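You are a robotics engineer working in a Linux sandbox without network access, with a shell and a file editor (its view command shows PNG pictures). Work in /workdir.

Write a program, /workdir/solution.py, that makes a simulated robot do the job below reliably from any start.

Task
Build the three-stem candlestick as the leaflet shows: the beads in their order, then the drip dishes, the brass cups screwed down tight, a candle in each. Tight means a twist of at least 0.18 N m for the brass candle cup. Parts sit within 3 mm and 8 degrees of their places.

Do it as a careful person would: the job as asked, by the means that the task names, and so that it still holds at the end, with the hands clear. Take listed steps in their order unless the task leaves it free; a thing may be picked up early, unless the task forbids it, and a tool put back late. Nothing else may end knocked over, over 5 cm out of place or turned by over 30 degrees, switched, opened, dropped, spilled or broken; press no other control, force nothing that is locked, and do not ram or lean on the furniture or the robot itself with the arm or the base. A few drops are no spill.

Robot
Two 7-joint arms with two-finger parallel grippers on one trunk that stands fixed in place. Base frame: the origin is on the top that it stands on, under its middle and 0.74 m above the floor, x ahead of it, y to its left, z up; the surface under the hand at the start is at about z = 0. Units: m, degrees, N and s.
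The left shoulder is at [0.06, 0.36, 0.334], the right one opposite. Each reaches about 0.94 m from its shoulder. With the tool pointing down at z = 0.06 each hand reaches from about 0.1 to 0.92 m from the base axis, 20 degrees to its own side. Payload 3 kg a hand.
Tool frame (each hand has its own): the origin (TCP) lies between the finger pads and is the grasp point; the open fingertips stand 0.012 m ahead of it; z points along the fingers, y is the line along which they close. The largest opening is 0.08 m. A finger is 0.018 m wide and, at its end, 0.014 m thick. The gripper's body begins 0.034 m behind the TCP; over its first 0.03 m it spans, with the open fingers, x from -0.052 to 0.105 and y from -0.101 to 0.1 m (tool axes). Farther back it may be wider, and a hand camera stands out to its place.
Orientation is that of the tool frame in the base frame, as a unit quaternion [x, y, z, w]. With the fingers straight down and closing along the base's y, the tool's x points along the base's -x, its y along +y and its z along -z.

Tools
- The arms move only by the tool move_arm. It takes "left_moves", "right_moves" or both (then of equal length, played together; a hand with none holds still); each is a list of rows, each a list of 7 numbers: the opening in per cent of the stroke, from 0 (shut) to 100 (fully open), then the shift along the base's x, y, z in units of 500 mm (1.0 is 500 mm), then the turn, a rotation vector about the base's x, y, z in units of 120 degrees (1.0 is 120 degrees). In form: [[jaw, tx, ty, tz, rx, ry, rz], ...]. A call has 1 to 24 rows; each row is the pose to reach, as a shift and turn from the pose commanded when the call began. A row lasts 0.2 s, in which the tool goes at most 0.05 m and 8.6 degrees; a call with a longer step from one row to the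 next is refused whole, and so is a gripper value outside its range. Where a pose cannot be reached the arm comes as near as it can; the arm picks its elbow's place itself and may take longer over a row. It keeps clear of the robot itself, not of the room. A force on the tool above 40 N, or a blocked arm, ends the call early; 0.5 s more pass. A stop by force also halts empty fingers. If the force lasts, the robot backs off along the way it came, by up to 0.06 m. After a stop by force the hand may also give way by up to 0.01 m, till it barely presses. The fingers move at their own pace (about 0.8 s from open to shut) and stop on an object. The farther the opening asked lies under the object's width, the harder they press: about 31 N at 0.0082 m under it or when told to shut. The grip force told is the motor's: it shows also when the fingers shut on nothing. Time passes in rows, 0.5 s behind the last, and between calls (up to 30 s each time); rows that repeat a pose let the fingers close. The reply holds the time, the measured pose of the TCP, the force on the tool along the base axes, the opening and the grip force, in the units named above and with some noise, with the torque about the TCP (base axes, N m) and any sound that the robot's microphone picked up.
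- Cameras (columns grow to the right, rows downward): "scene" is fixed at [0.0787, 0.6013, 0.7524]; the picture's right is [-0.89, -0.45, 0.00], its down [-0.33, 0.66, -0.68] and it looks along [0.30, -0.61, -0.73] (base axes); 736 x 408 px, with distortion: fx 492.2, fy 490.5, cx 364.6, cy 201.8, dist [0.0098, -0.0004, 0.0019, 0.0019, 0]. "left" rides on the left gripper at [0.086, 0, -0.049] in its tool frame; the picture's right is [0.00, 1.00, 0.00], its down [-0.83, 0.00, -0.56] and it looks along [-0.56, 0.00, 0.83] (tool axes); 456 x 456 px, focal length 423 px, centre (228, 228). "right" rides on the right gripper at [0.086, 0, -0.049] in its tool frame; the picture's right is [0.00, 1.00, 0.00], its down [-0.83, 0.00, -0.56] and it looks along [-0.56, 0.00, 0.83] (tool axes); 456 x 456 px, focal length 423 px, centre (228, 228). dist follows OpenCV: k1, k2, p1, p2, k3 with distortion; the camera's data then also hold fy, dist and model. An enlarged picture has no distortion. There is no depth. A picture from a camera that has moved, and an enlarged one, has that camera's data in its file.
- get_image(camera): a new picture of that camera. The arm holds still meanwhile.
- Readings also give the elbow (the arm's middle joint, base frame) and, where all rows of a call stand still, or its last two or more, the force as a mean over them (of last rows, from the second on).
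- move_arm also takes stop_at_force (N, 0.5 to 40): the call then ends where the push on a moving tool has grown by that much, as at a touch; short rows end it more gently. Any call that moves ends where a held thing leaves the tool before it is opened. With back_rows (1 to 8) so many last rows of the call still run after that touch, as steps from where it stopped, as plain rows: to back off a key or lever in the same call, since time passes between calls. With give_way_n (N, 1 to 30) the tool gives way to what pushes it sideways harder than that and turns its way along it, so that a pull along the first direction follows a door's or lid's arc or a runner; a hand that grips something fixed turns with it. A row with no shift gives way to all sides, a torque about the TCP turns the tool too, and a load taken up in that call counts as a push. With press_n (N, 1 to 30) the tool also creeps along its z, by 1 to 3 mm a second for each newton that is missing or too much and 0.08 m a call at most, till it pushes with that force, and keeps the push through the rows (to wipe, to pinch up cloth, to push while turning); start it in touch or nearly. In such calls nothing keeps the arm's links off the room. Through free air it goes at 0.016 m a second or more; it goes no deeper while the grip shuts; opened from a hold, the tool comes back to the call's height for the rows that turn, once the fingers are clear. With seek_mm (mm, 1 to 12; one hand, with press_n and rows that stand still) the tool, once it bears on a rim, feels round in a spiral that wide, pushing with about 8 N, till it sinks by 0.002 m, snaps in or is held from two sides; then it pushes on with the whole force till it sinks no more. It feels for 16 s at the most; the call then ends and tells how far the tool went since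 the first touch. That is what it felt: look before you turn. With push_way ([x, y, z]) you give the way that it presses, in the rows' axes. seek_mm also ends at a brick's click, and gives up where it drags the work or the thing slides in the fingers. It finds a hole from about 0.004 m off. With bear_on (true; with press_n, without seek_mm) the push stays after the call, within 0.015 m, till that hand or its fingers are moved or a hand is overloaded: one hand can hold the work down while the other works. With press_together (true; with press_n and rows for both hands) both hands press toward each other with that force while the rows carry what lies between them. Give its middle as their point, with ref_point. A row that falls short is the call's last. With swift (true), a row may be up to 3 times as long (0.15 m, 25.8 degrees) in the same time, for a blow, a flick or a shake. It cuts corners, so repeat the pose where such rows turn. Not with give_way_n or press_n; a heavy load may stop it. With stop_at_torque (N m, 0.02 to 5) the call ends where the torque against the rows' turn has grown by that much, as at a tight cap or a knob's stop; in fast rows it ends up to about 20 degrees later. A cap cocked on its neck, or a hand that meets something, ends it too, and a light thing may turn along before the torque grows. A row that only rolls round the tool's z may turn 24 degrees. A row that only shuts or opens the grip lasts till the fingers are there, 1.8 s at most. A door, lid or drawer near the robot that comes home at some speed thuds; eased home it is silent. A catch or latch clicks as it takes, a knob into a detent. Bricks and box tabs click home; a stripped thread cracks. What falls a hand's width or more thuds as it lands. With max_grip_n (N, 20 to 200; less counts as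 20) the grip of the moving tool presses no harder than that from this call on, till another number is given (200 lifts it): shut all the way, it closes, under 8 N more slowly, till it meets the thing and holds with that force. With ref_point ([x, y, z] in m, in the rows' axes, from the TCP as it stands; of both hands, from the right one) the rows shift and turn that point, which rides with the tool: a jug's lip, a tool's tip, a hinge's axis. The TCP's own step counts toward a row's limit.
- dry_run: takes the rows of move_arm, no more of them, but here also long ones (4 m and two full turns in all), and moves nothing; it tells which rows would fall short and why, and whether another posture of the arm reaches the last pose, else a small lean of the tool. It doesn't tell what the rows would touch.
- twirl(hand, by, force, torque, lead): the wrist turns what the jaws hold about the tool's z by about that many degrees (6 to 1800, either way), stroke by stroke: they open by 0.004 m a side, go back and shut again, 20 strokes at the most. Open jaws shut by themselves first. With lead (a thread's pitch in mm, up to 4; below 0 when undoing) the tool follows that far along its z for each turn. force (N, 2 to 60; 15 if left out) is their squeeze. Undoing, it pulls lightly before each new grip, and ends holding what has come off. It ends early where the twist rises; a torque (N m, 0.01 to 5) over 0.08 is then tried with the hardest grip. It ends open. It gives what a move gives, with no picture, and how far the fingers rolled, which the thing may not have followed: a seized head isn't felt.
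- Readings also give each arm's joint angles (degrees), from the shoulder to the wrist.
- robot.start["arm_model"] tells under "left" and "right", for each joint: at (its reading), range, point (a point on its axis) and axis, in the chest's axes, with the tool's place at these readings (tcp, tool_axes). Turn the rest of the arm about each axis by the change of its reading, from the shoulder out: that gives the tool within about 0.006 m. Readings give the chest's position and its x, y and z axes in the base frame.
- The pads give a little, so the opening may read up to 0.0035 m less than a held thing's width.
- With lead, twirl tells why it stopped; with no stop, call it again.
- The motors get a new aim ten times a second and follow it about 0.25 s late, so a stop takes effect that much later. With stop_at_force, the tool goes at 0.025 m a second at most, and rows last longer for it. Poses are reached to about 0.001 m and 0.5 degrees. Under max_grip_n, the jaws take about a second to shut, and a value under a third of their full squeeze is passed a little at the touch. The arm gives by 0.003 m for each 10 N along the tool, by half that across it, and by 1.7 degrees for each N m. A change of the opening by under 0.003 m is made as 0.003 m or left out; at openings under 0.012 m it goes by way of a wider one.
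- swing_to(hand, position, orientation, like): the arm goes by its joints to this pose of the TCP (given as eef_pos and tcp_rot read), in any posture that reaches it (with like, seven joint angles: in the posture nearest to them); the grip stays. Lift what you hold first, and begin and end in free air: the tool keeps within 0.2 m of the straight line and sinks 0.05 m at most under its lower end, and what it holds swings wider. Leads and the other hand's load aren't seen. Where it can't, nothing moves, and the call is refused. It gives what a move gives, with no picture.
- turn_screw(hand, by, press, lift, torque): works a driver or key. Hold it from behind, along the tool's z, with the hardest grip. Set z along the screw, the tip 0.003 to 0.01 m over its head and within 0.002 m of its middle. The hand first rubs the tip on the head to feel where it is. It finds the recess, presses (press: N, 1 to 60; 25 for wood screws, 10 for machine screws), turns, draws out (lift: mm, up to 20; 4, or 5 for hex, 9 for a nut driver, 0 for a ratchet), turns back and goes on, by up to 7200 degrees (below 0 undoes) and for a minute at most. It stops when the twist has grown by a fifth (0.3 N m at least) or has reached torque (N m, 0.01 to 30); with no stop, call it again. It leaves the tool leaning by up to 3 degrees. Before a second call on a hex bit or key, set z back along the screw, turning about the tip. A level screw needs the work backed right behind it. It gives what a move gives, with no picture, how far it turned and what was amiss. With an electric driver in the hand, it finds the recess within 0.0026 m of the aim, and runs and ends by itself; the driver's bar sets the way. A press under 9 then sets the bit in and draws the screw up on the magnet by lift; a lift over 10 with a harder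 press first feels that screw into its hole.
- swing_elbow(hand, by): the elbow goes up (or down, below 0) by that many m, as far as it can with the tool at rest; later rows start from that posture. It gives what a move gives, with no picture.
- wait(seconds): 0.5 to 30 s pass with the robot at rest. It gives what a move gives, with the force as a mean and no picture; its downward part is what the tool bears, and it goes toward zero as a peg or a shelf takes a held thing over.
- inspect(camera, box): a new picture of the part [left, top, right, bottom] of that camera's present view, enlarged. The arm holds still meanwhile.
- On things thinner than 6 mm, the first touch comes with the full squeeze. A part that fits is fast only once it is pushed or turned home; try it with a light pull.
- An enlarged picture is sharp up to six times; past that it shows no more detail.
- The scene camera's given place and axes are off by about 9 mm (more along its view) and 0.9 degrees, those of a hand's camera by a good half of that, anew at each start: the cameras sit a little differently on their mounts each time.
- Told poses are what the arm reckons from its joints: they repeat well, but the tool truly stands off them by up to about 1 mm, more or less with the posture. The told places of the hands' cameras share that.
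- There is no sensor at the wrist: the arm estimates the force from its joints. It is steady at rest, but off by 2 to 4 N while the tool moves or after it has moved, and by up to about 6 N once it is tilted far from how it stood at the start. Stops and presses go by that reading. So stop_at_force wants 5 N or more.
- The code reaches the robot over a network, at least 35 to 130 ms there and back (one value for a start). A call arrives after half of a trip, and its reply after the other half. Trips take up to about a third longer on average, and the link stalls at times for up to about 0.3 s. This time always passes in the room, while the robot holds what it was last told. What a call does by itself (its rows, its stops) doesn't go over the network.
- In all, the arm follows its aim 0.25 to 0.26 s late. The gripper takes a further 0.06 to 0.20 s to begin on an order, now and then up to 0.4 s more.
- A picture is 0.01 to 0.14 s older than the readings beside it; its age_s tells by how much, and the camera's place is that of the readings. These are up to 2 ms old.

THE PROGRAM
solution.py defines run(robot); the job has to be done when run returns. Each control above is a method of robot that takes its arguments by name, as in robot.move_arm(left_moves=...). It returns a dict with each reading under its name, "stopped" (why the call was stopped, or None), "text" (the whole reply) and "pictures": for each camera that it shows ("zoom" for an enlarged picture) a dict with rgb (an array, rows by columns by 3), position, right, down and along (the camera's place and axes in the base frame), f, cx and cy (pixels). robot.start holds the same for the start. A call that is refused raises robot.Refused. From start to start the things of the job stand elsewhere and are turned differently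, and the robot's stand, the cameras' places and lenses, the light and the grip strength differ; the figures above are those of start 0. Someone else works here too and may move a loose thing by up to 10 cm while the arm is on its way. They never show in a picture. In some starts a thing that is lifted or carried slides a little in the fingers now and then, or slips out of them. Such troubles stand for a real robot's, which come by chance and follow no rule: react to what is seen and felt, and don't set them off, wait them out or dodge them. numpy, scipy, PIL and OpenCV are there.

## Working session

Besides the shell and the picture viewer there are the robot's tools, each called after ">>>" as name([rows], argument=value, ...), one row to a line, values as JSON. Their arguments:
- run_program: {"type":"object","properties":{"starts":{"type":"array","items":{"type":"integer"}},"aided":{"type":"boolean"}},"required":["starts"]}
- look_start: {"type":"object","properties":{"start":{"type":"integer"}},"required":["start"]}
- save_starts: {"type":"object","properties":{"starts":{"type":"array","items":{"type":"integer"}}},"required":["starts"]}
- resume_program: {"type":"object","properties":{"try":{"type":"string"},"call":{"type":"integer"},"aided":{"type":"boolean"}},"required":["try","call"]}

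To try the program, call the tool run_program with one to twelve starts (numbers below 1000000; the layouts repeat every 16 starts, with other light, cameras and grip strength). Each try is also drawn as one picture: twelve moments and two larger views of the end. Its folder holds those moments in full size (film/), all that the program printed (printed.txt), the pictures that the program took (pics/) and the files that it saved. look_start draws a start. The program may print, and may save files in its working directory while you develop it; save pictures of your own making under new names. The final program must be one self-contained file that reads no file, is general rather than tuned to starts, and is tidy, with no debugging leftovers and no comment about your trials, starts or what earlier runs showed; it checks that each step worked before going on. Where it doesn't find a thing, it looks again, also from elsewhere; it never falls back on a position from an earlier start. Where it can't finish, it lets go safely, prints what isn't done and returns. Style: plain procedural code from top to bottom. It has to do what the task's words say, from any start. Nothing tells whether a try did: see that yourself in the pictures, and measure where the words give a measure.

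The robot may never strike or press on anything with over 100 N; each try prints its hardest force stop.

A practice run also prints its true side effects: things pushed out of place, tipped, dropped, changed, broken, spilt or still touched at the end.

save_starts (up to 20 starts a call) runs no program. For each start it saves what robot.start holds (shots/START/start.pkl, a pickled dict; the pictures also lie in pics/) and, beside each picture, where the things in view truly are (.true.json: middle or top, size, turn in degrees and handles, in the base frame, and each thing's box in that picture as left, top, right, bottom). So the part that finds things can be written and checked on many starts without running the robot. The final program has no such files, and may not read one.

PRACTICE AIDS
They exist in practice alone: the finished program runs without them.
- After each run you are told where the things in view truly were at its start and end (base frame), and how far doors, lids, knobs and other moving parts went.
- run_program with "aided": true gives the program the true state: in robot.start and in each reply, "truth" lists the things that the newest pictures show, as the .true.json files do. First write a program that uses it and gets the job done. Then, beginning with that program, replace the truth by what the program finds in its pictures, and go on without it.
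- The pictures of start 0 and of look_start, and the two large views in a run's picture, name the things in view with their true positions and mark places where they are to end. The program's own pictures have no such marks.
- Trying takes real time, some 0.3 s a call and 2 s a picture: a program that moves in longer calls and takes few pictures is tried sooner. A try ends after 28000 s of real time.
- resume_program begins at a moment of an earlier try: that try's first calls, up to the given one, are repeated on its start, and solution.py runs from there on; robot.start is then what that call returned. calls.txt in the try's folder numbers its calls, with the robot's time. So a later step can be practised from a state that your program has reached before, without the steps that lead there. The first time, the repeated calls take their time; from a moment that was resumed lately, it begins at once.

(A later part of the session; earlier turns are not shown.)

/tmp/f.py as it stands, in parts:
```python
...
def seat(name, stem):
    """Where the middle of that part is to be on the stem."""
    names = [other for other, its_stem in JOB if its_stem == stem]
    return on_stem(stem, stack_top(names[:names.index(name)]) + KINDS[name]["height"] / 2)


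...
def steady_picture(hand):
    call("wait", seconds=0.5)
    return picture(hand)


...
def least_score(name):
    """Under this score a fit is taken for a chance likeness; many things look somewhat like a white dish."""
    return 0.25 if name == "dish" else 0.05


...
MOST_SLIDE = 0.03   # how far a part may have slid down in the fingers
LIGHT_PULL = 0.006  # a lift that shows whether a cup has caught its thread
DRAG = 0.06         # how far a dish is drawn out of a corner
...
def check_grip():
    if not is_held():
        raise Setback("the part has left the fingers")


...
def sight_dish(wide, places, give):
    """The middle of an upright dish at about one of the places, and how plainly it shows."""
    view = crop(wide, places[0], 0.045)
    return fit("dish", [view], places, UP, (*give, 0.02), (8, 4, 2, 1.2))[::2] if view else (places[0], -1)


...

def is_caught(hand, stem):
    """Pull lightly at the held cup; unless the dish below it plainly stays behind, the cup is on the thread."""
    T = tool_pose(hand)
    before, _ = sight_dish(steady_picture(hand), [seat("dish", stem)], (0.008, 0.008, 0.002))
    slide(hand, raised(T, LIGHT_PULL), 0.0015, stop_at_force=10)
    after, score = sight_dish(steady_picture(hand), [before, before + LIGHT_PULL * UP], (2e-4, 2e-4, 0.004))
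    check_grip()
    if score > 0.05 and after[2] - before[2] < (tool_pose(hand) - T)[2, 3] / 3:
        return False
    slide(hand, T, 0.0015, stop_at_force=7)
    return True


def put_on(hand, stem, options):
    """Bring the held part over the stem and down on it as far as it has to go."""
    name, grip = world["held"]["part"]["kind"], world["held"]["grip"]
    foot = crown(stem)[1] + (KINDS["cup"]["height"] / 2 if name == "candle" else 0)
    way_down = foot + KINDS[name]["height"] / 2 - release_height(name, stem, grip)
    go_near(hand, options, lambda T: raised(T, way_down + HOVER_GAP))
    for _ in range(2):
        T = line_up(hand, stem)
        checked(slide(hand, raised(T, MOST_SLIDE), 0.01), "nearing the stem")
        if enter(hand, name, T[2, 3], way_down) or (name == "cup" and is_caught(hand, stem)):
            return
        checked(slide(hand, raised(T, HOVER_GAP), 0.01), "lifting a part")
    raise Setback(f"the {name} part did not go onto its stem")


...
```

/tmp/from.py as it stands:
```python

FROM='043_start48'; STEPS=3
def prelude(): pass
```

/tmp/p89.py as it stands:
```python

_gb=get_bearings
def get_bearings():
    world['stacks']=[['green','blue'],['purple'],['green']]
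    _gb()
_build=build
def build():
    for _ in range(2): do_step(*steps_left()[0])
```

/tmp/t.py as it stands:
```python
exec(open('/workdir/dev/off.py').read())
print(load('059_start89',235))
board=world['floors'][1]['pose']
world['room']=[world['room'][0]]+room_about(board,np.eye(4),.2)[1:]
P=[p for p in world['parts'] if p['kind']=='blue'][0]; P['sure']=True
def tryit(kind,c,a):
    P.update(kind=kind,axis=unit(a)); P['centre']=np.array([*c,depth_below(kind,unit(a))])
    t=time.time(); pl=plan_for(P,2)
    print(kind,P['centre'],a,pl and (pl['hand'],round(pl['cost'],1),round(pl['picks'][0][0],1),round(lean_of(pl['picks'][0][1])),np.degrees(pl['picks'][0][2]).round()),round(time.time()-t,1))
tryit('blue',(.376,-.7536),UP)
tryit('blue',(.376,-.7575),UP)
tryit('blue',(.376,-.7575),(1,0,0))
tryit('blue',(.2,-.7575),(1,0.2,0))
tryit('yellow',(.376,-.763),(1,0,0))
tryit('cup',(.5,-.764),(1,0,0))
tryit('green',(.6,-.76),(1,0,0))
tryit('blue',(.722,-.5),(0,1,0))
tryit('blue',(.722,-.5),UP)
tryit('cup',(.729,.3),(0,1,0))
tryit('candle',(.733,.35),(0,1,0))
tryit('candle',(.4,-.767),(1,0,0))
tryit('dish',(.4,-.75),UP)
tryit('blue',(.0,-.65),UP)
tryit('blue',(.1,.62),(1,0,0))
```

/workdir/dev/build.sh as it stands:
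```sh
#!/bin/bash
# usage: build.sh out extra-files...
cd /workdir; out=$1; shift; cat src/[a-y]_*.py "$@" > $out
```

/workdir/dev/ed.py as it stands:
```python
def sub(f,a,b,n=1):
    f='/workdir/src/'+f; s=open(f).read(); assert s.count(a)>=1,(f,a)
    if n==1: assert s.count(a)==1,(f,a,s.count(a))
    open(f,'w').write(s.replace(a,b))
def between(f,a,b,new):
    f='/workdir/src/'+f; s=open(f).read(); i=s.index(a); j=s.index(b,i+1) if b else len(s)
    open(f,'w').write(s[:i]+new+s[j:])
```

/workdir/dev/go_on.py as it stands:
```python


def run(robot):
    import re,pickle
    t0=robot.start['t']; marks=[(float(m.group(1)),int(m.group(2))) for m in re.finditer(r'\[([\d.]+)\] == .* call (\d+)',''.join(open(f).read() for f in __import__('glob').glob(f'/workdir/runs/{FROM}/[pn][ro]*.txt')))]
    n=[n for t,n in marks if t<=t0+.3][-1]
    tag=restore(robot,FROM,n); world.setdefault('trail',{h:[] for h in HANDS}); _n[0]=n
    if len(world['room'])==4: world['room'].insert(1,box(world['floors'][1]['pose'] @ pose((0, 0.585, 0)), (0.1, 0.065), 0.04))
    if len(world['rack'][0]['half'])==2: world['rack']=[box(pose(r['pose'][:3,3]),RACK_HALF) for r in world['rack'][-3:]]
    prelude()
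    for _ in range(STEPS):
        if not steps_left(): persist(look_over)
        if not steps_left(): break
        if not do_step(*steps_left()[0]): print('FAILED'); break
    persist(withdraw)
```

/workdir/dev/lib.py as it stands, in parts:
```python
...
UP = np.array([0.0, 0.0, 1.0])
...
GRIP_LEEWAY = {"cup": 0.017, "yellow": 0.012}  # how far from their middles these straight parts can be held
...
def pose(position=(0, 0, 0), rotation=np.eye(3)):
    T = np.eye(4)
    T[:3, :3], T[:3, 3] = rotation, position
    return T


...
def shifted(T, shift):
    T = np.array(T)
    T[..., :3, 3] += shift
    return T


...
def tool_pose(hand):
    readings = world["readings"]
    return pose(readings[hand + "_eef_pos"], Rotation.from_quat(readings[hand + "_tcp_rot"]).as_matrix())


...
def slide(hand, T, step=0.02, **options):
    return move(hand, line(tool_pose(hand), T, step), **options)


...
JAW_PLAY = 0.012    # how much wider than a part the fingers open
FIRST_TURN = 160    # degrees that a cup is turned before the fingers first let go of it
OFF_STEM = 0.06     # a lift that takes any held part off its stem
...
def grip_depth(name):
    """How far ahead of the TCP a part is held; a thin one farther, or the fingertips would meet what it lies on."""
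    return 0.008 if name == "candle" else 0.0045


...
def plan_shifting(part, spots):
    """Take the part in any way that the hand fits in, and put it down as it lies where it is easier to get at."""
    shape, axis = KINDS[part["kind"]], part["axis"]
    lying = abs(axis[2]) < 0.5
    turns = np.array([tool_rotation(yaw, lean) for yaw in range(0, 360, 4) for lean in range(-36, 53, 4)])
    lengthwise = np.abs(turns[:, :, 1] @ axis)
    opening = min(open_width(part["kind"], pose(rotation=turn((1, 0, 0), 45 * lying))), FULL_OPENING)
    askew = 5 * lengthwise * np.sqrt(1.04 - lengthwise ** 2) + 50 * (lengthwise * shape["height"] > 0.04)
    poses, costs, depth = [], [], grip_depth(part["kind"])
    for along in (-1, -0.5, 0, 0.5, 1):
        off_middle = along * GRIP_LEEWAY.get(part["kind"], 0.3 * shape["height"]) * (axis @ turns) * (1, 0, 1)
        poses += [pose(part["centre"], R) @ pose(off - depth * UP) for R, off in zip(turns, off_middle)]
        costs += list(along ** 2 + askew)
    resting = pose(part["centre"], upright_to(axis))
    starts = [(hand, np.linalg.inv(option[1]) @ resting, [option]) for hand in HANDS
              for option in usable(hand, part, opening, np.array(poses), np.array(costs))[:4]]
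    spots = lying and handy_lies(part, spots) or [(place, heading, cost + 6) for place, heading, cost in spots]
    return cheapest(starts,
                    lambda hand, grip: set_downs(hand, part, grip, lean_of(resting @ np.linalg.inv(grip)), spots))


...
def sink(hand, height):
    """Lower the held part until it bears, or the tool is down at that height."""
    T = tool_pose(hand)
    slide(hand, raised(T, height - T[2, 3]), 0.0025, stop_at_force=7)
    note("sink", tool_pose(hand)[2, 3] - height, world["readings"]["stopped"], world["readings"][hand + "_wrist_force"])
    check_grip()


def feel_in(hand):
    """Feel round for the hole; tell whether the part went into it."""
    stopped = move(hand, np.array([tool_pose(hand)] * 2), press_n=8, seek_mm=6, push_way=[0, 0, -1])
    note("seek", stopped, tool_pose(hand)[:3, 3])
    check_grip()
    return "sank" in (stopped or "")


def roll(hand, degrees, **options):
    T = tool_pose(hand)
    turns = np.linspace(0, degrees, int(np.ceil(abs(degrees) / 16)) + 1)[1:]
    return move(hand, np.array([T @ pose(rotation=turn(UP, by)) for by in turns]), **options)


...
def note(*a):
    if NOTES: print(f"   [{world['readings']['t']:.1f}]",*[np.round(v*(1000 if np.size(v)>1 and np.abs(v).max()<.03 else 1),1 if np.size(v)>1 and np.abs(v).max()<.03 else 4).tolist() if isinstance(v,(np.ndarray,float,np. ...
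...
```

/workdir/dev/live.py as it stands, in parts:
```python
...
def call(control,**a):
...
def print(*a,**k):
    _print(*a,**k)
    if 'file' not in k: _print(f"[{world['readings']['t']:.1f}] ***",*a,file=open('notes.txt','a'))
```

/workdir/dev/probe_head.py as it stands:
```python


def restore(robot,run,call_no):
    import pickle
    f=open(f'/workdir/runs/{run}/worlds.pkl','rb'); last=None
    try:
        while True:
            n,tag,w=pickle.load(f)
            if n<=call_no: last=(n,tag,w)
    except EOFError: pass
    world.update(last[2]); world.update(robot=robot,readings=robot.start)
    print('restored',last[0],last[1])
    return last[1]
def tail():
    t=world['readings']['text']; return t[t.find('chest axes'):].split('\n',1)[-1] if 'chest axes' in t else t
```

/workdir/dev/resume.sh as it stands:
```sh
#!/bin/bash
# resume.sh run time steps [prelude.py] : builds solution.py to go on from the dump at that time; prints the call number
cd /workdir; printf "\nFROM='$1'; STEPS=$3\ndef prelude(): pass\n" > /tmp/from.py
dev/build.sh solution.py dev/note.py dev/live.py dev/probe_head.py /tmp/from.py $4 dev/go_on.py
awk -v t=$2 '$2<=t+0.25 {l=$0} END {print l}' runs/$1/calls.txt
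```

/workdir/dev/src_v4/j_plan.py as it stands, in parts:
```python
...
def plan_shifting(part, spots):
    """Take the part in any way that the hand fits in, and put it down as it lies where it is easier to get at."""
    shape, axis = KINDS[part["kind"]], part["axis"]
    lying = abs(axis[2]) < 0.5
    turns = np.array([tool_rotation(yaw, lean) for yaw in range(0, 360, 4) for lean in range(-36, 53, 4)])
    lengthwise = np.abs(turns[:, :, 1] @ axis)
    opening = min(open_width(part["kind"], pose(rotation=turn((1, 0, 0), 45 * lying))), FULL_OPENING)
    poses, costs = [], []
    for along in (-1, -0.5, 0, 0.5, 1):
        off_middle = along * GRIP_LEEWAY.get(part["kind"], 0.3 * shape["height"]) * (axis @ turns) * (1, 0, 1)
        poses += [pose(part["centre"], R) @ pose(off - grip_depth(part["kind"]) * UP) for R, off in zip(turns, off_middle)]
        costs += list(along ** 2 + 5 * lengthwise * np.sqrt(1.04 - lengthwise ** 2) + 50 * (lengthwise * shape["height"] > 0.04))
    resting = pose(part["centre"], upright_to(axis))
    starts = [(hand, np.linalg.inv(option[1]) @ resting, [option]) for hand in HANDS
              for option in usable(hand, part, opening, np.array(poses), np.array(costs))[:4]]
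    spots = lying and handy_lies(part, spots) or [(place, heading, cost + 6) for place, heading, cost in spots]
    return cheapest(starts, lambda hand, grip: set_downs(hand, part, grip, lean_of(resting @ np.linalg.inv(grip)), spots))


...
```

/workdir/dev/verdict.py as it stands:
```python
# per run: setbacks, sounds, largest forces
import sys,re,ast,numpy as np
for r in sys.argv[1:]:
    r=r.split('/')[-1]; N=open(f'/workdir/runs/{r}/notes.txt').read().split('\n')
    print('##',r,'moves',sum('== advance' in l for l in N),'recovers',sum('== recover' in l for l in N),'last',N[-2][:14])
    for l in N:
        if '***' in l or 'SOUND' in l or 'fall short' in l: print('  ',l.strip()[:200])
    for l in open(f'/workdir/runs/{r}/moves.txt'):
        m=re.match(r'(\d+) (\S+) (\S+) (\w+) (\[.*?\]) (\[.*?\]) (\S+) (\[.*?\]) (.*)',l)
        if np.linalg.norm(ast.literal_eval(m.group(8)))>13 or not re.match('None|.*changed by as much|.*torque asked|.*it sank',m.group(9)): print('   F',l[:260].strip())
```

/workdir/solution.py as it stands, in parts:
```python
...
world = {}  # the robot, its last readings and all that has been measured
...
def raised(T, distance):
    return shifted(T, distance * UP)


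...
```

```bash
cd /workdir && cat > /tmp/e2.py <<'E'
exec(open('/workdir/dev/ed.py').read())
sub('j_plan.py','''    poses, costs, depth = [], [], grip_depth(part["kind"])
    for along in (-1, -0.5, 0, 0.5, 1):
        off_middle = along * GRIP_LEEWAY.get(part["kind"], 0.3 * shape["height"]) * (axis @ turns) * (1, 0, 1)
        poses += [pose(part["centre"], R) @ pose(off - depth * UP) for R, off in zip(turns, off_middle)]
        costs += list(along ** 2 + askew)
''','''    poses, costs = [], []
    for along, shallow in ((-1, 0), (-0.5, 0), (0, 0), (0.5, 0), (1, 0), (0, 1)):
        depth = SHALLOW_GRIP if shallow else grip_depth(part["kind"])
        off_middle = along * GRIP_LEEWAY.get(part["kind"], 0.3 * shape["height"]) * (axis @ turns) * (1, 0, 1)
        poses += [pose(part["centre"], R) @ pose(off - depth * UP) for R, off in zip(turns, off_middle)]
        costs += list(along ** 2 + 2 * shallow + askew)
''')
sub('j_plan.py','return 0.008 if name == "candle" else 0.0045','return SHALLOW_GRIP if name == "candle" else DEEP_GRIP')
sub('j_plan.py','FIRST_TURN = 160 ','DEEP_GRIP, SHALLOW_GRIP = 0.0045, 0.008\nFIRST_TURN = 160 ')
E
python3 /tmp/e2.py; dev/build.sh dev/lib.py dev/note.py; sed -i 's/pl=plan_for(P,2)/pl=plan_for(P,1 if kind=="yellow" else 2)/' /tmp/t.py; python3 /tmp/t.py
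```

```text
('recover', 'blue', 2)
blue [ 0.376 -0.754  0.016] [0. 0. 1.] ('right', np.float64(9.0), np.float64(2.9), -36, array([ 15.,  42., -49., 150.,  13., -14.,  57.])) 7.4
blue [ 0.376 -0.757  0.016] [0. 0. 1.] ('right', np.float64(10.7), np.float64(4.6), -36, array([ 14.,  42., -49., 149.,  13., -14.,  57.])) 7.3
blue [ 0.376 -0.757  0.021] (1, 0, 0) ('right', np.float64(6.3), np.float64(5.6), -36, array([ 14.,  42., -49., 149.,  13., -14.,  57.])) 9.3
blue [ 0.2   -0.757  0.021] (1, 0.2, 0) ('right', np.float64(7.2), np.float64(6.8), -36, array([ 22.,  52., -61., 150., 148.,  18., -76.])) 8.7
yellow [ 0.376 -0.763  0.015] (1, 0, 0) None 8.3
cup [ 0.5   -0.764  0.013] (1, 0, 0) None 8.0
green [ 0.6   -0.76   0.018] (1, 0, 0) None 8.6
blue [ 0.722 -0.5    0.021] (0, 1, 0) ('right', np.float64(6.6), np.float64(5.9), -36, array([-30.,  42.,  14., 122., -11., -17., -10.])) 8.9
blue [ 0.722 -0.5    0.016] [0. 0. 1.] ('right', np.float64(11.0), np.float64(4.9), -36, array([-30.,  42.,  14., 122., -11., -17., -10.])) 7.5
cup [0.729 0.3   0.013] (0, 1, 0) None 7.8
candle [0.733 0.35  0.01 ] (0, 1, 0) None 9.1
candle [ 0.4   -0.767  0.01 ] (1, 0, 0) None 9.0
dish [ 0.4   -0.75   0.008] [0. 0. 1.] ('right', np.float64(8.8), np.float64(5.8), -20, array([-15.,  28., -24., 142.,   7.,  -4.,  29.])) 5.7
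blue [ 0.    -0.65   0.016] [0. 0. 1.] ('right', np.float64(0.9), np.float64(0.7), 20, array([-91.,   4., -10., 166., -73.,  20., -29.])) 3.1
blue [0.1   0.62  0.021] (1, 0, 0) ('left', np.float64(1.5), np.float64(1.2), 55, array([-41.,  19., -10., 153., -45.,  58.,  -9.])) 1.5
```

```bash
cd /workdir && dev/build.sh solution.py dev/note.py dev/live.py /tmp/p89.py
```

```text
(no output)
```

>>> resume_program(try="054_start89", call=790, aided=true)

```text
start 89: the program ran to its end; ended at 1668 s after 364 calls; force stops 0; side effects: none; picture: runs/060_start89/film.png
truly, at the start (base frame, m): green barrel bead middle [0.56, 0.254, 0.017], turned 179.0 degrees; blue round bead middle [0.359, -0.261, 0.028], turned -163.0 degrees; purple spindle bead middle [0.375, 0.14, 0.028], turned -90.0 degrees; yellow drum bead middle [0.487, -0.295, 0.027], turned -114.0 degrees; orange disc bead middle [0.375, 0.22, 0.023], turned -90.0 degrees; green barrel bead middle [0.475, -0.079, 0.029], turned -76.0 degrees; blue round bead middle [0.482, 0.084, 0.028], turned -154.0 degrees; drip dish middle [0.279, -0.073, 0.02], turned -103.0 degrees; red candle middle [0.28, -0.225, 0.053], turned -90.0 degrees; red candle middle [0.28, -0.275, 0.053], turned -90.0 degrees; red candle middle [0.28, -0.325, 0.053], turned -90.0 degrees; brass candle cup middle [0.27, 0.062, 0.026], turned -63.0 degrees; brass candle cup middle [0.326, 0.295, 0.014], turned -37.0 degrees; brass candle cup middle [0.311, 0.228, 0.026], turned 3.0 degrees; candlestick leaflet middle [0.639, -0.068, 0.133], turned -92.0 degrees; orange t-shirt middle [0.364, 0.532, 0.032], its own corners (two of the hem, then the upper outer ends) [[0.359, 0.611, 0.001], [0.369, 0.539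, 0.001], [0.266, 0.482, 0.001], [0.441, 0.587, 0.001]], the middle of its top edge [0.342, 0.448, 0.005], 21% lying open
truly, at the end (base frame, m): green barrel bead middle [0.385, 0.04, 0.059], turned 118.0 degrees; blue round bead middle [0.385, 0.039, 0.092], turned -145.0 degrees; drip dish middle [0.217, -0.179, 0.02], turned -76.0 degrees; purple spindle bead middle [0.384, -0.05, 0.058], turned -50.0 degrees; yellow drum bead middle [0.385, -0.051, 0.089], turned -154.0 degrees; orange disc bead middle [0.375, 0.22, 0.023], turned -90.0 degrees; green barrel bead middle [0.385, -0.141, 0.059], turned -126.0 degrees; blue round bead middle [0.385, -0.14, 0.092], turned 116.0 degrees; drip dish middle [0.279, -0.073, 0.02], turned -103.0 degrees; red candle middle [0.28, -0.225, 0.053], turned -90.0 degrees; red candle middle [0.28, -0.275, 0.053], turned -90.0 degrees; red candle middle [0.28, -0.325, 0.053], turned -90.0 degrees; brass candle cup middle [0.272, 0.063, 0.026], turned 23.0 degrees; brass candle cup middle [0.326, 0.295, 0.014], turned -37.0 degrees; brass candle cup middle [0.311, 0.225, 0.026], turned -87.0 degrees
not done: orange on stem 2
not done: dish on stem 1
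not done: dish on stem 3
not done: dish on stem 2
not done: cup on stem 1
not done: cup on stem 3
not done: cup on stem 2
not done: candle on stem 1
not done: candle on stem 3
not done: candle on stem 2
```

```bash
cd /workdir && r=$(ls -d runs/*_start89 | tail -1); python3 dev/verdict.py $r; sed -n '/== advance/,$p' $r/notes.txt | grep -v "crown\|off truth" | cut -c1-170 | head -70; grep ENDS $r/notes.txt | cut -c1-150
```

```text
## 060_start89 moves 3 recovers 0 last [1668.1] *** n
   [1668.1] *** not done: orange on stem 2
   [1668.1] *** not done: dish on stem 1
   [1668.1] *** not done: dish on stem 3
   [1668.1] *** not done: dish on stem 2
   [1668.1] *** not done: cup on stem 1
   [1668.1] *** not done: cup on stem 3
   [1668.1] *** not done: cup on stem 2
   [1668.1] *** not done: candle on stem 1
   [1668.1] *** not done: candle on stem 3
   [1668.1] *** not done: candle on stem 2
   [1364.8] == advance blue 2 call 180
   [1509.4] study right blue [0.3758, -0.7538, 0.016] [0.0, 0.0, 1.0] 0.614 False
   [1515.2] study right blue [0.3759, -0.7539, 0.016] [0.0, 0.0, 1.0] 0.56 True
   [1515.2] plan blue [0.3759, -0.7539, 0.016] [0.0, 0.0, 1.0] right -36.0 0.0 9.1526 None
   [1528.6] last look blue [0.4, -3.4, 0.0] 0.4227 0.2275
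   [1534.2] grip 0.0403 [0.1, 0.5, 0.2]
   [1534.2]      truth in hand [2.6, 0.2, -1.9] tilt 0 expected 0.5616
   [1538.8] drift [-9.0, -3.0, 6.0, -0.0, -15.0, 0.0, 11.0]
   [1542.8] drift [-8.0, -1.0, 7.0, -0.0, -1.0, 0.0, 1.0]
   [1545.8] drift [6.0, 1.0, -6.0, -0.0, 2.0, 0.0, -1.0]
   [1548.8] drift [11.0, 0.0, -10.0, -0.0, 4.0, 1.0, -3.0]
   [1550.8]      truth in hand [3.1, 0.0, -2.3] tilt 1 expected 0.3
   [1556.9] set down None [-0.3, 0.1, -0.5]
   [1557.9] NEWPOS 289 blue round bead [0.395, -0.332, 0.028] -96.0 0
   [1559.3] == advance blue 2 call 290
   [1573.7] study left blue [0.395, -0.3317, 0.028] [0.0, 0.0, 1.0] 0.6292 False
   [1579.4] study left blue [0.3951, -0.3316, 0.028] [0.0, 0.0, 1.0] 0.5599 True
   [1579.4] plan blue [0.3951, -0.3316, 0.028] [0.0, 0.0, 1.0] left 0.0 0.0 0.138 2
   [1588.7] last look blue [0.1, -0.2, -0.0] 0.8694 0.5303
   [1594.3] grip 0.0409 [-0.3, -0.1, 0.3]
   [1594.3]      truth in hand [-0.0, -0.1, -0.0] tilt 0 expected 0.4131
   [1598.1] drift [-2.0, -0.0, 2.0, 0.0, -2.0, -0.0, 2.0]
   [1600.3] drift [-5.0, 0.0, 5.0, 0.0, -2.0, 0.0, 1.0]
   [1602.6] drift [-3.0, -0.0, 4.0, 0.0, 0.0, -0.0, -0.0]
   [1604.6]      truth in hand [0.4, -0.4, 0.1] tilt 0 expected 0.1146
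   [1611.3] sink 0.0005 None [-1.0, 0.1, 1.4]
   [1611.3] put on blue [-0.0002, 0.0003, 0.0455] 0.046
   [1611.3]      truth [0.385, 0.039, 0.092] -145.0 0
   [1620.5] seated blue [0.9, -0.6, -0.3] 0.6439 0.581
   [1620.5] == advance yellow 1 call 331
   [1620.5] plan yellow [0.4866, -0.2955, 0.027] [0.0, 0.0, 1.0] left 0.0 0.0 0.1037 1
   [1631.0] last look yellow [0.0, 0.0, -0.0] 1.2483 0.8991
   [1636.5] grip 0.0291 [-0.0, 0.7, -0.0]
   [1636.5]      truth in hand [-0.3, -0.1, -0.0] tilt 0 expected 0.4132
   [1640.1] drift [-1.0, -0.0, 2.0, 0.0, -2.0, -0.0, 1.0]
   [1641.9] drift [-4.0, 0.0, 4.0, -0.0, -2.0, 0.0, 1.0]
   [1643.7] drift [-5.0, 0.0, 5.0, 0.0, -1.0, -0.0, 1.0]
   [1645.7]      truth in hand [-0.3, 0.4, 0.3] tilt 0 expected 0.3242
   [1652.5] sink -0.0006 None [-0.6, 0.1, 0.5]
   [1652.5] put on yellow [0.0001, -0.0007, 0.0491] 0.0485
   [1652.5]      truth [0.385, -0.05, 0.106] -154.0 1
   [1662.3] seated yellow [1.0, -0.2, 0.2] 0.1228 0.9566
[1668.1] *** not done: orange on stem 2
[1668.1] *** not done: dish on stem 1
[1668.1] *** not done: dish on stem 3
[1668.1] *** not done: dish on stem 2
[1668.1] *** not done: cup on stem 1
[1668.1] *** not done: cup on stem 3
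[1668.1] *** not done: cup on stem 2
[1668.1] *** not done: candle on stem 1
[1668.1] *** not done: candle on stem 3
[1668.1] *** not done: candle on stem 2
```

```bash
cd /workdir && cat > /tmp/pre.py <<'E'

_enter=enter; _k=[0]
def enter(hand,name,touching,way_down):
    _k[0]+=1
    if _k[0]%2==1:
        slide(hand,shifted(tool_pose(hand),(.004,.004,0) if _k[0]==1 else (0,0,0)))
        sink(hand,touching-way_down); note('forced: resting', touching-tool_pose(hand)[2,3]); return False
    r=_enter(hand,name,touching,way_down); feel_in(hand); roll(hand,20,press_n=3); note('forced: caught',r); return False
E
dev/resume.sh 058_start80 793.2 2 /tmp/pre.py
```

```text
625 793.2 s move_arm
```

>>> resume_program(try="058_start80", call=625, aided=true)

```text
start 80: the program ran to its end; ended at 1259 s after 165 calls; force stops 0; side effects: none; picture: runs/061_start80/film.png
truly, at the start (base frame, m): green barrel bead middle [0.434, 0.318, 0.029], turned -92.0 degrees; blue round bead middle [0.467, 0.07, 0.028], turned 14.0 degrees; drip dish middle [0.275, 0.049, 0.02], turned 88.0 degrees; purple spindle bead middle [0.361, 0.172, 0.028], turned 43.0 degrees; yellow drum bead middle [0.367, -0.29, 0.027], turned -1.0 degrees; orange disc bead middle [0.368, 0.26, 0.023], turned -157.0 degrees; drip dish middle [0.196, 0.159, 0.012], turned -102.0 degrees; green barrel bead middle [0.472, -0.106, 0.029], turned -157.0 degrees; blue round bead middle [0.489, 0.162, 0.028], turned 164.0 degrees; drip dish middle [0.246, -0.119, 0.02], turned -80.0 degrees; red candle middle [0.28, -0.175, 0.053], turned -90.0 degrees; red candle middle [0.28, -0.225, 0.053], turned -90.0 degrees; red candle middle [0.28, -0.275, 0.053], turned -90.0 degrees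; brass candle cup middle [0.293, 0.155, 0.026], turned 0.0 degrees; brass candle cup middle [0.278, 0.204, 0.026], turned -4.0 degrees; brass candle cup middle [0.189, 0.288, 0.014], turned 58.0 degrees
truly, at the end (base frame, m): green barrel bead middle [0.384, 0.091, 0.059], turned -72.0 degrees; drip dish middle [0.384, 0.09, 0.116], turned 65.0 degrees; purple spindle bead middle [0.383, 0.0, 0.058], turned 114.0 degrees; orange disc bead middle [0.383, 0.0, 0.115], turned 73.0 degrees; drip dish middle [0.383, 0.001, 0.134], turned 135.0 degrees; green barrel bead middle [0.383, -0.089, 0.059], turned 143.0 degrees; blue round bead middle [0.384, 0.09, 0.092], turned 122.0 degrees; drip dish middle [0.383, -0.089, 0.116], turned 80.0 degrees; red candle middle [0.28, -0.175, 0.053], turned -90.0 degrees; red candle middle [0.28, -0.225, 0.053], turned -90.0 degrees; red candle middle [0.28, -0.275, 0.053], turned -90.0 degrees; brass candle cup middle [0.384, 0.09, 0.131], turned 78.0 degrees; brass candle cup middle [0.382, -0.09, 0.131], turned -50.0 degrees; brass candle cup middle [0.189, 0.288, 0.014], turned 58.0 degrees
restored 625 ('advance', 'cup', 0)
```

```bash
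cd /workdir && r=$(ls -d runs/*_start80 | tail -1); python3 dev/verdict.py $r; cat $r/notes.txt | grep -v "crown\|off truth\|drift\| end " | cut -c1-190 | head -90
```

```text
## 061_start80 moves 3 recovers 0 last    [1254.3]   
   [793.2] *** restored 625 ('advance', 'cup', 0)
[793.2] *** restored 625 ('advance', 'cup', 0)
   [793.2] == advance cup 0 call 625
   [796.0] NEWPOS 626 green barrel bead [0.385, 0.09, 0.059] -72.0 0
   [796.0] NEWPOS 626 purple spindle bead [0.385, -0.001, 0.058] 114.0 0
   [796.0] NEWPOS 626 green barrel bead [0.386, -0.09, 0.059] 144.0 0
   [796.0] NEWPOS 626 red candle [0.28, -0.175, 0.053] -90.0 0
   [796.0] NEWPOS 626 red candle [0.28, -0.225, 0.053] -90.0 0
   [796.0] NEWPOS 626 red candle [0.28, -0.275, 0.053] -90.0 0
   [796.0] NEWPOS 626 brass candle cup [0.373, 0.255, 0.026] 124.0 90
   [796.0] NEWPOS 626 brass candle cup [0.416, -0.224, 0.029] -31.0 0
   [796.0] NEWPOS 626 brass candle cup [0.189, 0.288, 0.014] 58.0 90
   [808.2] study left cup [0.416, -0.2251, 0.029] [0.0, 0.0, 1.0] 0.6781 False
   [813.5] study left cup [0.4157, -0.2252, 0.029] [0.0, 0.0, 1.0] 0.6059 True
   [813.5] plan cup [0.4157, -0.2252, 0.029] [0.0, 0.0, 1.0] left 0.0 0.0 2.0206 0
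   [824.3] last look cup [0.1, 1.7, 0.0] 0.1197 0.6446
   [829.7] grip 0.0276 [0.2, -0.7, -0.2]
   [829.7]      truth in hand [-0.5, 0.4, 0.0] tilt 0 expected 0.0
   [836.5]      truth in hand [-0.5, 0.1, -0.1] tilt 0 expected 0.0
   [842.3] sink 0.0084 stopped in row 15 (left hand): the force on the tool changed by as much as was asked; the commanded pose now lies on the row's line, as far along as the tool got [-0.5
   [842.3] forced: resting -0.0004
   [846.1] pull [0.7, 2.6, -0.2] 0.6359 [0.0, 0.0, -0.1] 0.745 [-0.1, 0.2, 5.7]
   [848.7]      truth in hand [-0.1, -0.0, 0.3] tilt 0 expected 0.2561
   [853.7] sink 0.0048 stopped in row 16 (left hand): the force on the tool changed by as much as was asked; the commanded pose now lies on the row's line, as far along as the tool got [-0.4
   [858.1] seek stopped in row 2 (left hand): it sank and bears again, or is held from two sides; the commanded pose is now the measured one [0.3833, -0.0901, 0.1466]
   [859.1] forced: caught True
   [863.2] pull [-0.2, 2.5, -0.1] 0.5686 [0.1, 0.0, 0.6] 0.1252 [1.2, 0.1, -0.1]
   [864.1] put on cup [0.8, -0.3, 3.1] 0.008
   [864.1]      truth [0.385, -0.091, 0.136] -51.0 0
   [932.7] twirl [0.3843, -0.0903, 0.1433] fingers rolled: 960.0
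strokes: 6
   [932.7]      truth [0.384, -0.091, 0.132] -93.0 0
   [991.8] twirl [0.385, -0.0884, 0.1443] fingers rolled: 420.0
strokes: 8
   [991.8]      truth [0.383, -0.09, 0.131] -50.0 0
   [1011.4] twirl [0.3846, -0.0902, 0.1439] fingers rolled: 1.0
strokes: 2
stopped: the twist at the wrist rose to the torque asked for
   [1011.4]      truth [0.382, -0.09, 0.131] -51.0 0
   [1028.1] seated cup [-0.2, 0.3, 0.7] 0.0075 0.5983
   [1028.1] == advance cup 2 call 696
   [1028.1] plan cup [0.3723, 0.2548, 0.0254] [0.8415, 0.5403, -0.0] left -42.0 0.0 0.7749 None
   [1036.2] last look cup [-0.5, 1.1, -0.0] 1.3099 0.3032
   [1041.2] grip 0.0276 [-0.4, -0.1, -0.4]
   [1041.2]      truth in hand [0.4, 0.0, -0.5] tilt 90 expected 89.9408
   [1054.6]      truth in hand [0.3, 0.1, -0.4] tilt 2 expected 2.1971
   [1060.7] set down None [1.0, 0.2, 0.0]
   [1062.1] NEWPOS 717 brass candle cup [0.415, 0.217, 0.029] 10.0 0
   [1063.5] == advance cup 2 call 718
   [1077.2] study right cup [0.4156, 0.2144, 0.029] [0.0, 0.0, 1.0] 0.4943 False
   [1083.0] study right cup [0.4143, 0.215, 0.029] [0.0, 0.0, 1.0] 0.5356 True
   [1083.0] plan cup [0.4143, 0.215, 0.029] [0.0, 0.0, 1.0] right 0.0 0.0 2.0191 2
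   [1093.2] last look cup [0.3, 1.6, -0.0] 0.3347 0.688
   [1098.4] grip 0.0272 [-0.2, -0.6, -0.5]
   [1098.4]      truth in hand [-0.5, 0.7, -0.0] tilt 0 expected 0.162
   [1107.4]      truth in hand [0.1, -0.2, -0.5] tilt 0 expected 0.1147
   [1113.0] sink 0.0051 stopped in row 16 (right hand): the force on the tool changed by as much as was asked; the commanded pose now lies on the row's line, as far along as the tool got [-0
   [1113.0] forced: resting 0.0029
   [1116.8] pull [-0.4, 0.2, -0.3] 0.5415 [0.0, 0.0, -0.1] 0.6764 [0.4, -0.1, 5.7]
   [1119.4]      truth in hand [-0.1, 0.0, -0.3] tilt 0 expected 0.1147
   [1124.4] sink 0.0051 stopped in row 16 (right hand): the force on the tool changed by as much as was asked; the commanded pose now lies on the row's line, as far along as the tool got [-1
   [1128.1] seek stopped in row 2 (right hand): it sank and bears again, or is held from two sides; the commanded pose is now the measured one [0.3835, 0.0901, 0.147]
   [1129.1] forced: caught True
   [1133.3] pull [-0.6, 0.2, -0.3] 0.4697 [-0.0, 0.0, 8.3] 0.0468 [-2.2, 0.3, -0.4]
   [1134.4] put on cup [-0.2, -0.8, 3.2] 0.008
   [1134.4]      truth [0.384, 0.09, 0.136] 71.0 0
   [1204.2] twirl [0.3836, 0.0901, 0.1431] fingers rolled: 920.0
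strokes: 6
   [1204.2]      truth [0.384, 0.09, 0.132] 71.0 0
   [1243.1] twirl [0.384, 0.0904, 0.1419] fingers rolled: 318.0
strokes: 4
stopped: the twist at the wrist rose to the torque asked for
   [1243.1]      truth [0.384, 0.09, 0.131] 78.0 0
   [1254.3] seated cup [-0.3, 0.2, -0.1] 0.0298 0.658
```

```bash
cd /workdir && awk '($2>840 && $2<870) || ($2>1126 && $2<1140)' runs/061_start80/moves.txt | cut -c1-260
```

```text
658 842.3 move_arm left [0.3899, -0.0862, 0.1501] [49.3, 16.6, 4.2, 126.4, -2.3, 36.9, 14.9] 0.0276 [-0.5, -1.4, -0.2] stopped in row 15 (left hand): the force on the tool changed by as much as was asked; the commanded pose now lies on the row's line, as far a
661 845.0 move_arm left [0.3899, -0.086, 0.156] [49.3, 15.9, 4.3, 126.4, -2.2, 37.7, 14.9] 0.0276 [-0.3, -1.8, -3.0] None 
664 847.6 move_arm left [0.3857, -0.0899, 0.1903] [49.2, 12.4, 4.9, 125.2, -1.4, 42.6, 15.3] 0.0276 [0.0, -0.6, -2.5] None 
668 850.0 move_arm left [0.3855, -0.0905, 0.1802] [49.4, 13.4, 4.8, 125.7, -2.0, 40.7, 15.9] 0.0276 [0.0, -1.0, -1.4] None 
669 853.7 move_arm left [0.3849, -0.0905, 0.1465] [49.4, 17.0, 4.8, 126.4, -2.7, 36.4, 16.4] 0.0276 [-0.4, -0.5, 0.8] stopped in row 16 (left hand): the force on the tool changed by as much as was asked; the commanded pose now lies on the row's line, as far al
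670 858.1 move_arm left [0.3833, -0.0901, 0.1466] [49.3, 16.8, 5.0, 126.9, -2.9, 35.9, 16.6] 0.0276 [-1.1, 0.5, 0.9] stopped in row 2 (left hand): it sank and bears again, or is held from two sides; the commanded pose is now the measured one 
671 859.1 move_arm left [0.3835, -0.09, 0.1466] [46.0, 16.9, 8.2, 127.0, -4.1, 35.7, -2.6] 0.0276 [-4.4, 0.5, 0.6] None 
674 862.1 move_arm left [0.3847, -0.0899, 0.1465] [45.9, 17.0, 8.2, 126.9, -4.1, 35.6, -2.5] 0.0276 [-1.2, -2.0, -2.3] stopped in row 5 (left hand): the force on the tool changed by as much as was asked; the commanded pose now lies on the row's line, as far al
677 864.1 move_arm left [0.3846, -0.0899, 0.1466] [45.9, 17.0, 8.2, 126.8, -4.3, 35.7, -2.7] 0.0276 [2.8, -0.8, -2.2] None 
678 866.8 move_arm left [0.3851, -0.0909, 0.1459] [18.9, 20.9, 35.1, 126.0, -19.6, 37.6, -152.1] 0.0276 [6.2, -1.8, 3.6] None 
764 1128.1 move_arm right [0.3835, 0.0901, 0.147] [48.2, 16.9, 6.0, 126.7, -2.7, 36.3, -63.5] 0.0276 [1.5, 2.2, 1.3] stopped in row 2 (right hand): it sank and bears again, or is held from two sides; the commanded pose is now the measured one 
765 1129.1 move_arm right [0.3835, 0.0901, 0.147] [50.8, 16.8, 3.5, 126.7, -1.7, 36.2, -44.2] 0.0272 [1.8, 0.3, -0.7] None 
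768 1132.2 move_arm right [0.3813, 0.0904, 0.1466] [50.7, 16.7, 3.7, 126.8, -1.6, 36.3, -44.2] 0.0276 [-4.2, 2.7, -1.8] stopped in row 5 (right hand): the force on the tool changed by as much as was asked; the commanded pose now lies on the row's line, as far 
771 1134.4 move_arm right [0.3836, 0.0904, 0.1468] [50.5, 16.9, 3.7, 126.6, -1.6, 36.3, -44.4] 0.0276 [-4.2, 4.1, -4.5] None 
772 1137.1 move_arm right [0.3838, 0.0903, 0.1463] [71.1, 17.7, -16.7, 126.3, 8.7, 36.9, 108.5] 0.0276 [-6.1, 0.1, 3.2] None 
```

```bash
cd /workdir && cat > /tmp/probe.py <<'E'

def run(robot):
    restore(robot,'061_start80',625); h='left'; world['opening'][h]=0
    T=tool_pose(h)
    for z in (0,.001,.002,.003,.004,.006,.008,.011,.014,.008,0):
        s=slide(h,raised(T,z),.002); r=call('wait',seconds=1)
        b=[o for o in robot.get_image(camera='left')['truth'] if 'cup' in o['name'] and o['centre'][2]>.1]
        print(z,(tool_pose(h)-T)[:3,3].round(4),r[h+'_wrist_force'],r[h+'_wrist_torque'],s,b and b[0]['centre'])
E
dev/build.sh solution.py dev/note.py dev/live.py dev/probe_head.py /tmp/probe.py; grep -n " 859.1 s" runs/061_start80/calls.txt
```

```text
671:671 859.1 s move_arm
```

>>> resume_program(try="061_start80", call=671, aided=true)

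```text
start 80: the program ran to its end; ended at 889 s after 33 calls; force stops 0; side effects: candle cup is still touched; picture: runs/062_start80/film.png
truly, at the start (base frame, m): green barrel bead middle [0.434, 0.318, 0.029], turned -92.0 degrees; blue round bead middle [0.467, 0.07, 0.028], turned 14.0 degrees; drip dish middle [0.275, 0.049, 0.02], turned 88.0 degrees; purple spindle bead middle [0.361, 0.172, 0.028], turned 43.0 degrees; yellow drum bead middle [0.367, -0.29, 0.027], turned -1.0 degrees; orange disc bead middle [0.368, 0.26, 0.023], turned -157.0 degrees; drip dish middle [0.196, 0.159, 0.012], turned -102.0 degrees; green barrel bead middle [0.472, -0.106, 0.029], turned -157.0 degrees; blue round bead middle [0.489, 0.162, 0.028], turned 164.0 degrees; drip dish middle [0.246, -0.119, 0.02], turned -80.0 degrees; red candle middle [0.28, -0.175, 0.053], turned -90.0 degrees; red candle middle [0.28, -0.225, 0.053], turned -90.0 degrees; red candle middle [0.28, -0.275, 0.053], turned -90.0 degrees; brass candle cup middle [0.293, 0.155, 0.026], turned 0.0 degrees; brass candle cup middle [0.278, 0.204, 0.026], turned -4.0 degrees; brass candle cup middle [0.189, 0.288, 0.014], turned 58.0 degrees
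truly, at the end (base frame, m): blue round bead middle [0.385, -0.092, 0.092], turned 126.0 degrees; drip dish middle [0.385, 0.088, 0.116], turned 65.0 degrees; purple spindle bead middle [0.385, -0.003, 0.058], turned 114.0 degrees; orange disc bead middle [0.385, -0.003, 0.115], turned 73.0 degrees; drip dish middle [0.384, -0.002, 0.134], turned 135.0 degrees; green barrel bead middle [0.385, -0.092, 0.059], turned 143.0 degrees; drip dish middle [0.385, -0.092, 0.116], turned 80.0 degrees; red candle middle [0.28, -0.175, 0.053], turned -90.0 degrees; red candle middle [0.28, -0.225, 0.053], turned -90.0 degrees; red candle middle [0.28, -0.275, 0.053], turned -90.0 degrees; brass candle cup middle [0.384, -0.092, 0.136], turned -51.0 degrees; candlestick base middle [0.385, -0.002, 0.076], turned -90.0 degrees; candlestick board middle [0.355, 0.0, 0.014], turned -90.0 degrees; candlestick leaflet middle [0.629, 0.0, 0.133], turned -90.0 degrees
restored 625 ('advance', 'cup', 0)
0 [0. 0. 0.] [-0.9, -0.2, 2.4] [-0.06, 0.1, -0.1] None [0.385, -0.091, 0.136]
0.001 [0. 0. 0.] [-0.1, -0.8, -0.1] [-0.09, 0.1, -0.15] None [0.385, -0.091, 0.136]
0.002 [0. 0. 0.] [0.5, -1.0, -6.2] [-0.11, 0.11, -0.14] None [0.385, -0.091, 0.136]
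0.003 [0.0001 0.0007 0.001 ] [-0.1, 1.6, -13.2] [-0.14, 0.15, -0.08] None [0.385, -0.09, 0.137]
0.004 [-0.0002  0.0003  0.0039] [-0.7, 2.2, -13.9] [-0.1, 0.25, -0.06] None [0.385, -0.09, 0.14]
0.006 [ 0.0002 -0.001   0.0055] [0.5, 3.2, -13.6] [-0.09, 0.37, -0.08] None [0.385, -0.092, 0.141]
0.008 [-0.0003  0.0001  0.0092] [0.8, 0.7, -14.7] [0.11, 0.37, 0.02] None [0.385, -0.091, 0.143]
0.011 [0.     0.     0.0105] [-1.0, 0.1, -14.5] [0.08, 0.23, 0.18] None [0.385, -0.091, 0.143]
0.014 [ 0.0004 -0.0006  0.0149] [0.6, -1.5, -11.3] [0.03, 0.27, 0.04] None [0.384, -0.091, 0.143]
0.008 [-0.0002 -0.0028  0.0117] [1.4, -7.7, -6.3] [-0.12, 0.3, -0.17] None [0.384, -0.093, 0.139]
0 [-0.0002 -0.0024  0.0076] [-1.9, -8.4, 10.3] [0.08, 0.06, -0.28] None [0.384, -0.092, 0.136]
```

```bash
cd /workdir && cat > /tmp/e2.py <<'E'
exec(open('/workdir/dev/ed.py').read())
between('k_act.py','def is_caught(','def put_on','''def is_caught(hand, stem):
    """Pull lightly at the held cup: it is on the thread unless it comes freely and the dish is seen to stay behind."""
    T = tool_pose(hand)
    before, _ = sight_dish(steady_picture(hand), [seat("dish", stem)], (0.008, 0.008, 0.002))
    resists = slide(hand, raised(T, LIGHT_PULL), 0.0015, stop_at_force=9)
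    check_grip()
    note("pull", resists, tool_pose(hand)[:3, 3] - T[:3, 3])
    if not resists:
        after, score = sight_dish(steady_picture(hand), [before, before + LIGHT_PULL * UP], (2e-4, 2e-4, 0.004))
        note("pull", before - seat("dish", stem), _, after - before, score)
        if score > least_score("dish") and after[2] - before[2] < LIGHT_PULL / 4:
            return False
    slide(hand, T, 0.0015, stop_at_force=7)
    return True


''')
sub('j_plan.py','LIGHT_PULL = 0.006','LIGHT_PULL = 0.008')
E
python3 /tmp/e2.py; dev/final.sh /tmp/f.py; python3 /tmp/lint.py /tmp/f.py; awk 'length>120' /tmp/f.py; dev/build.sh solution.py dev/note.py dev/live.py
```

```text
unused top {'run'}
```

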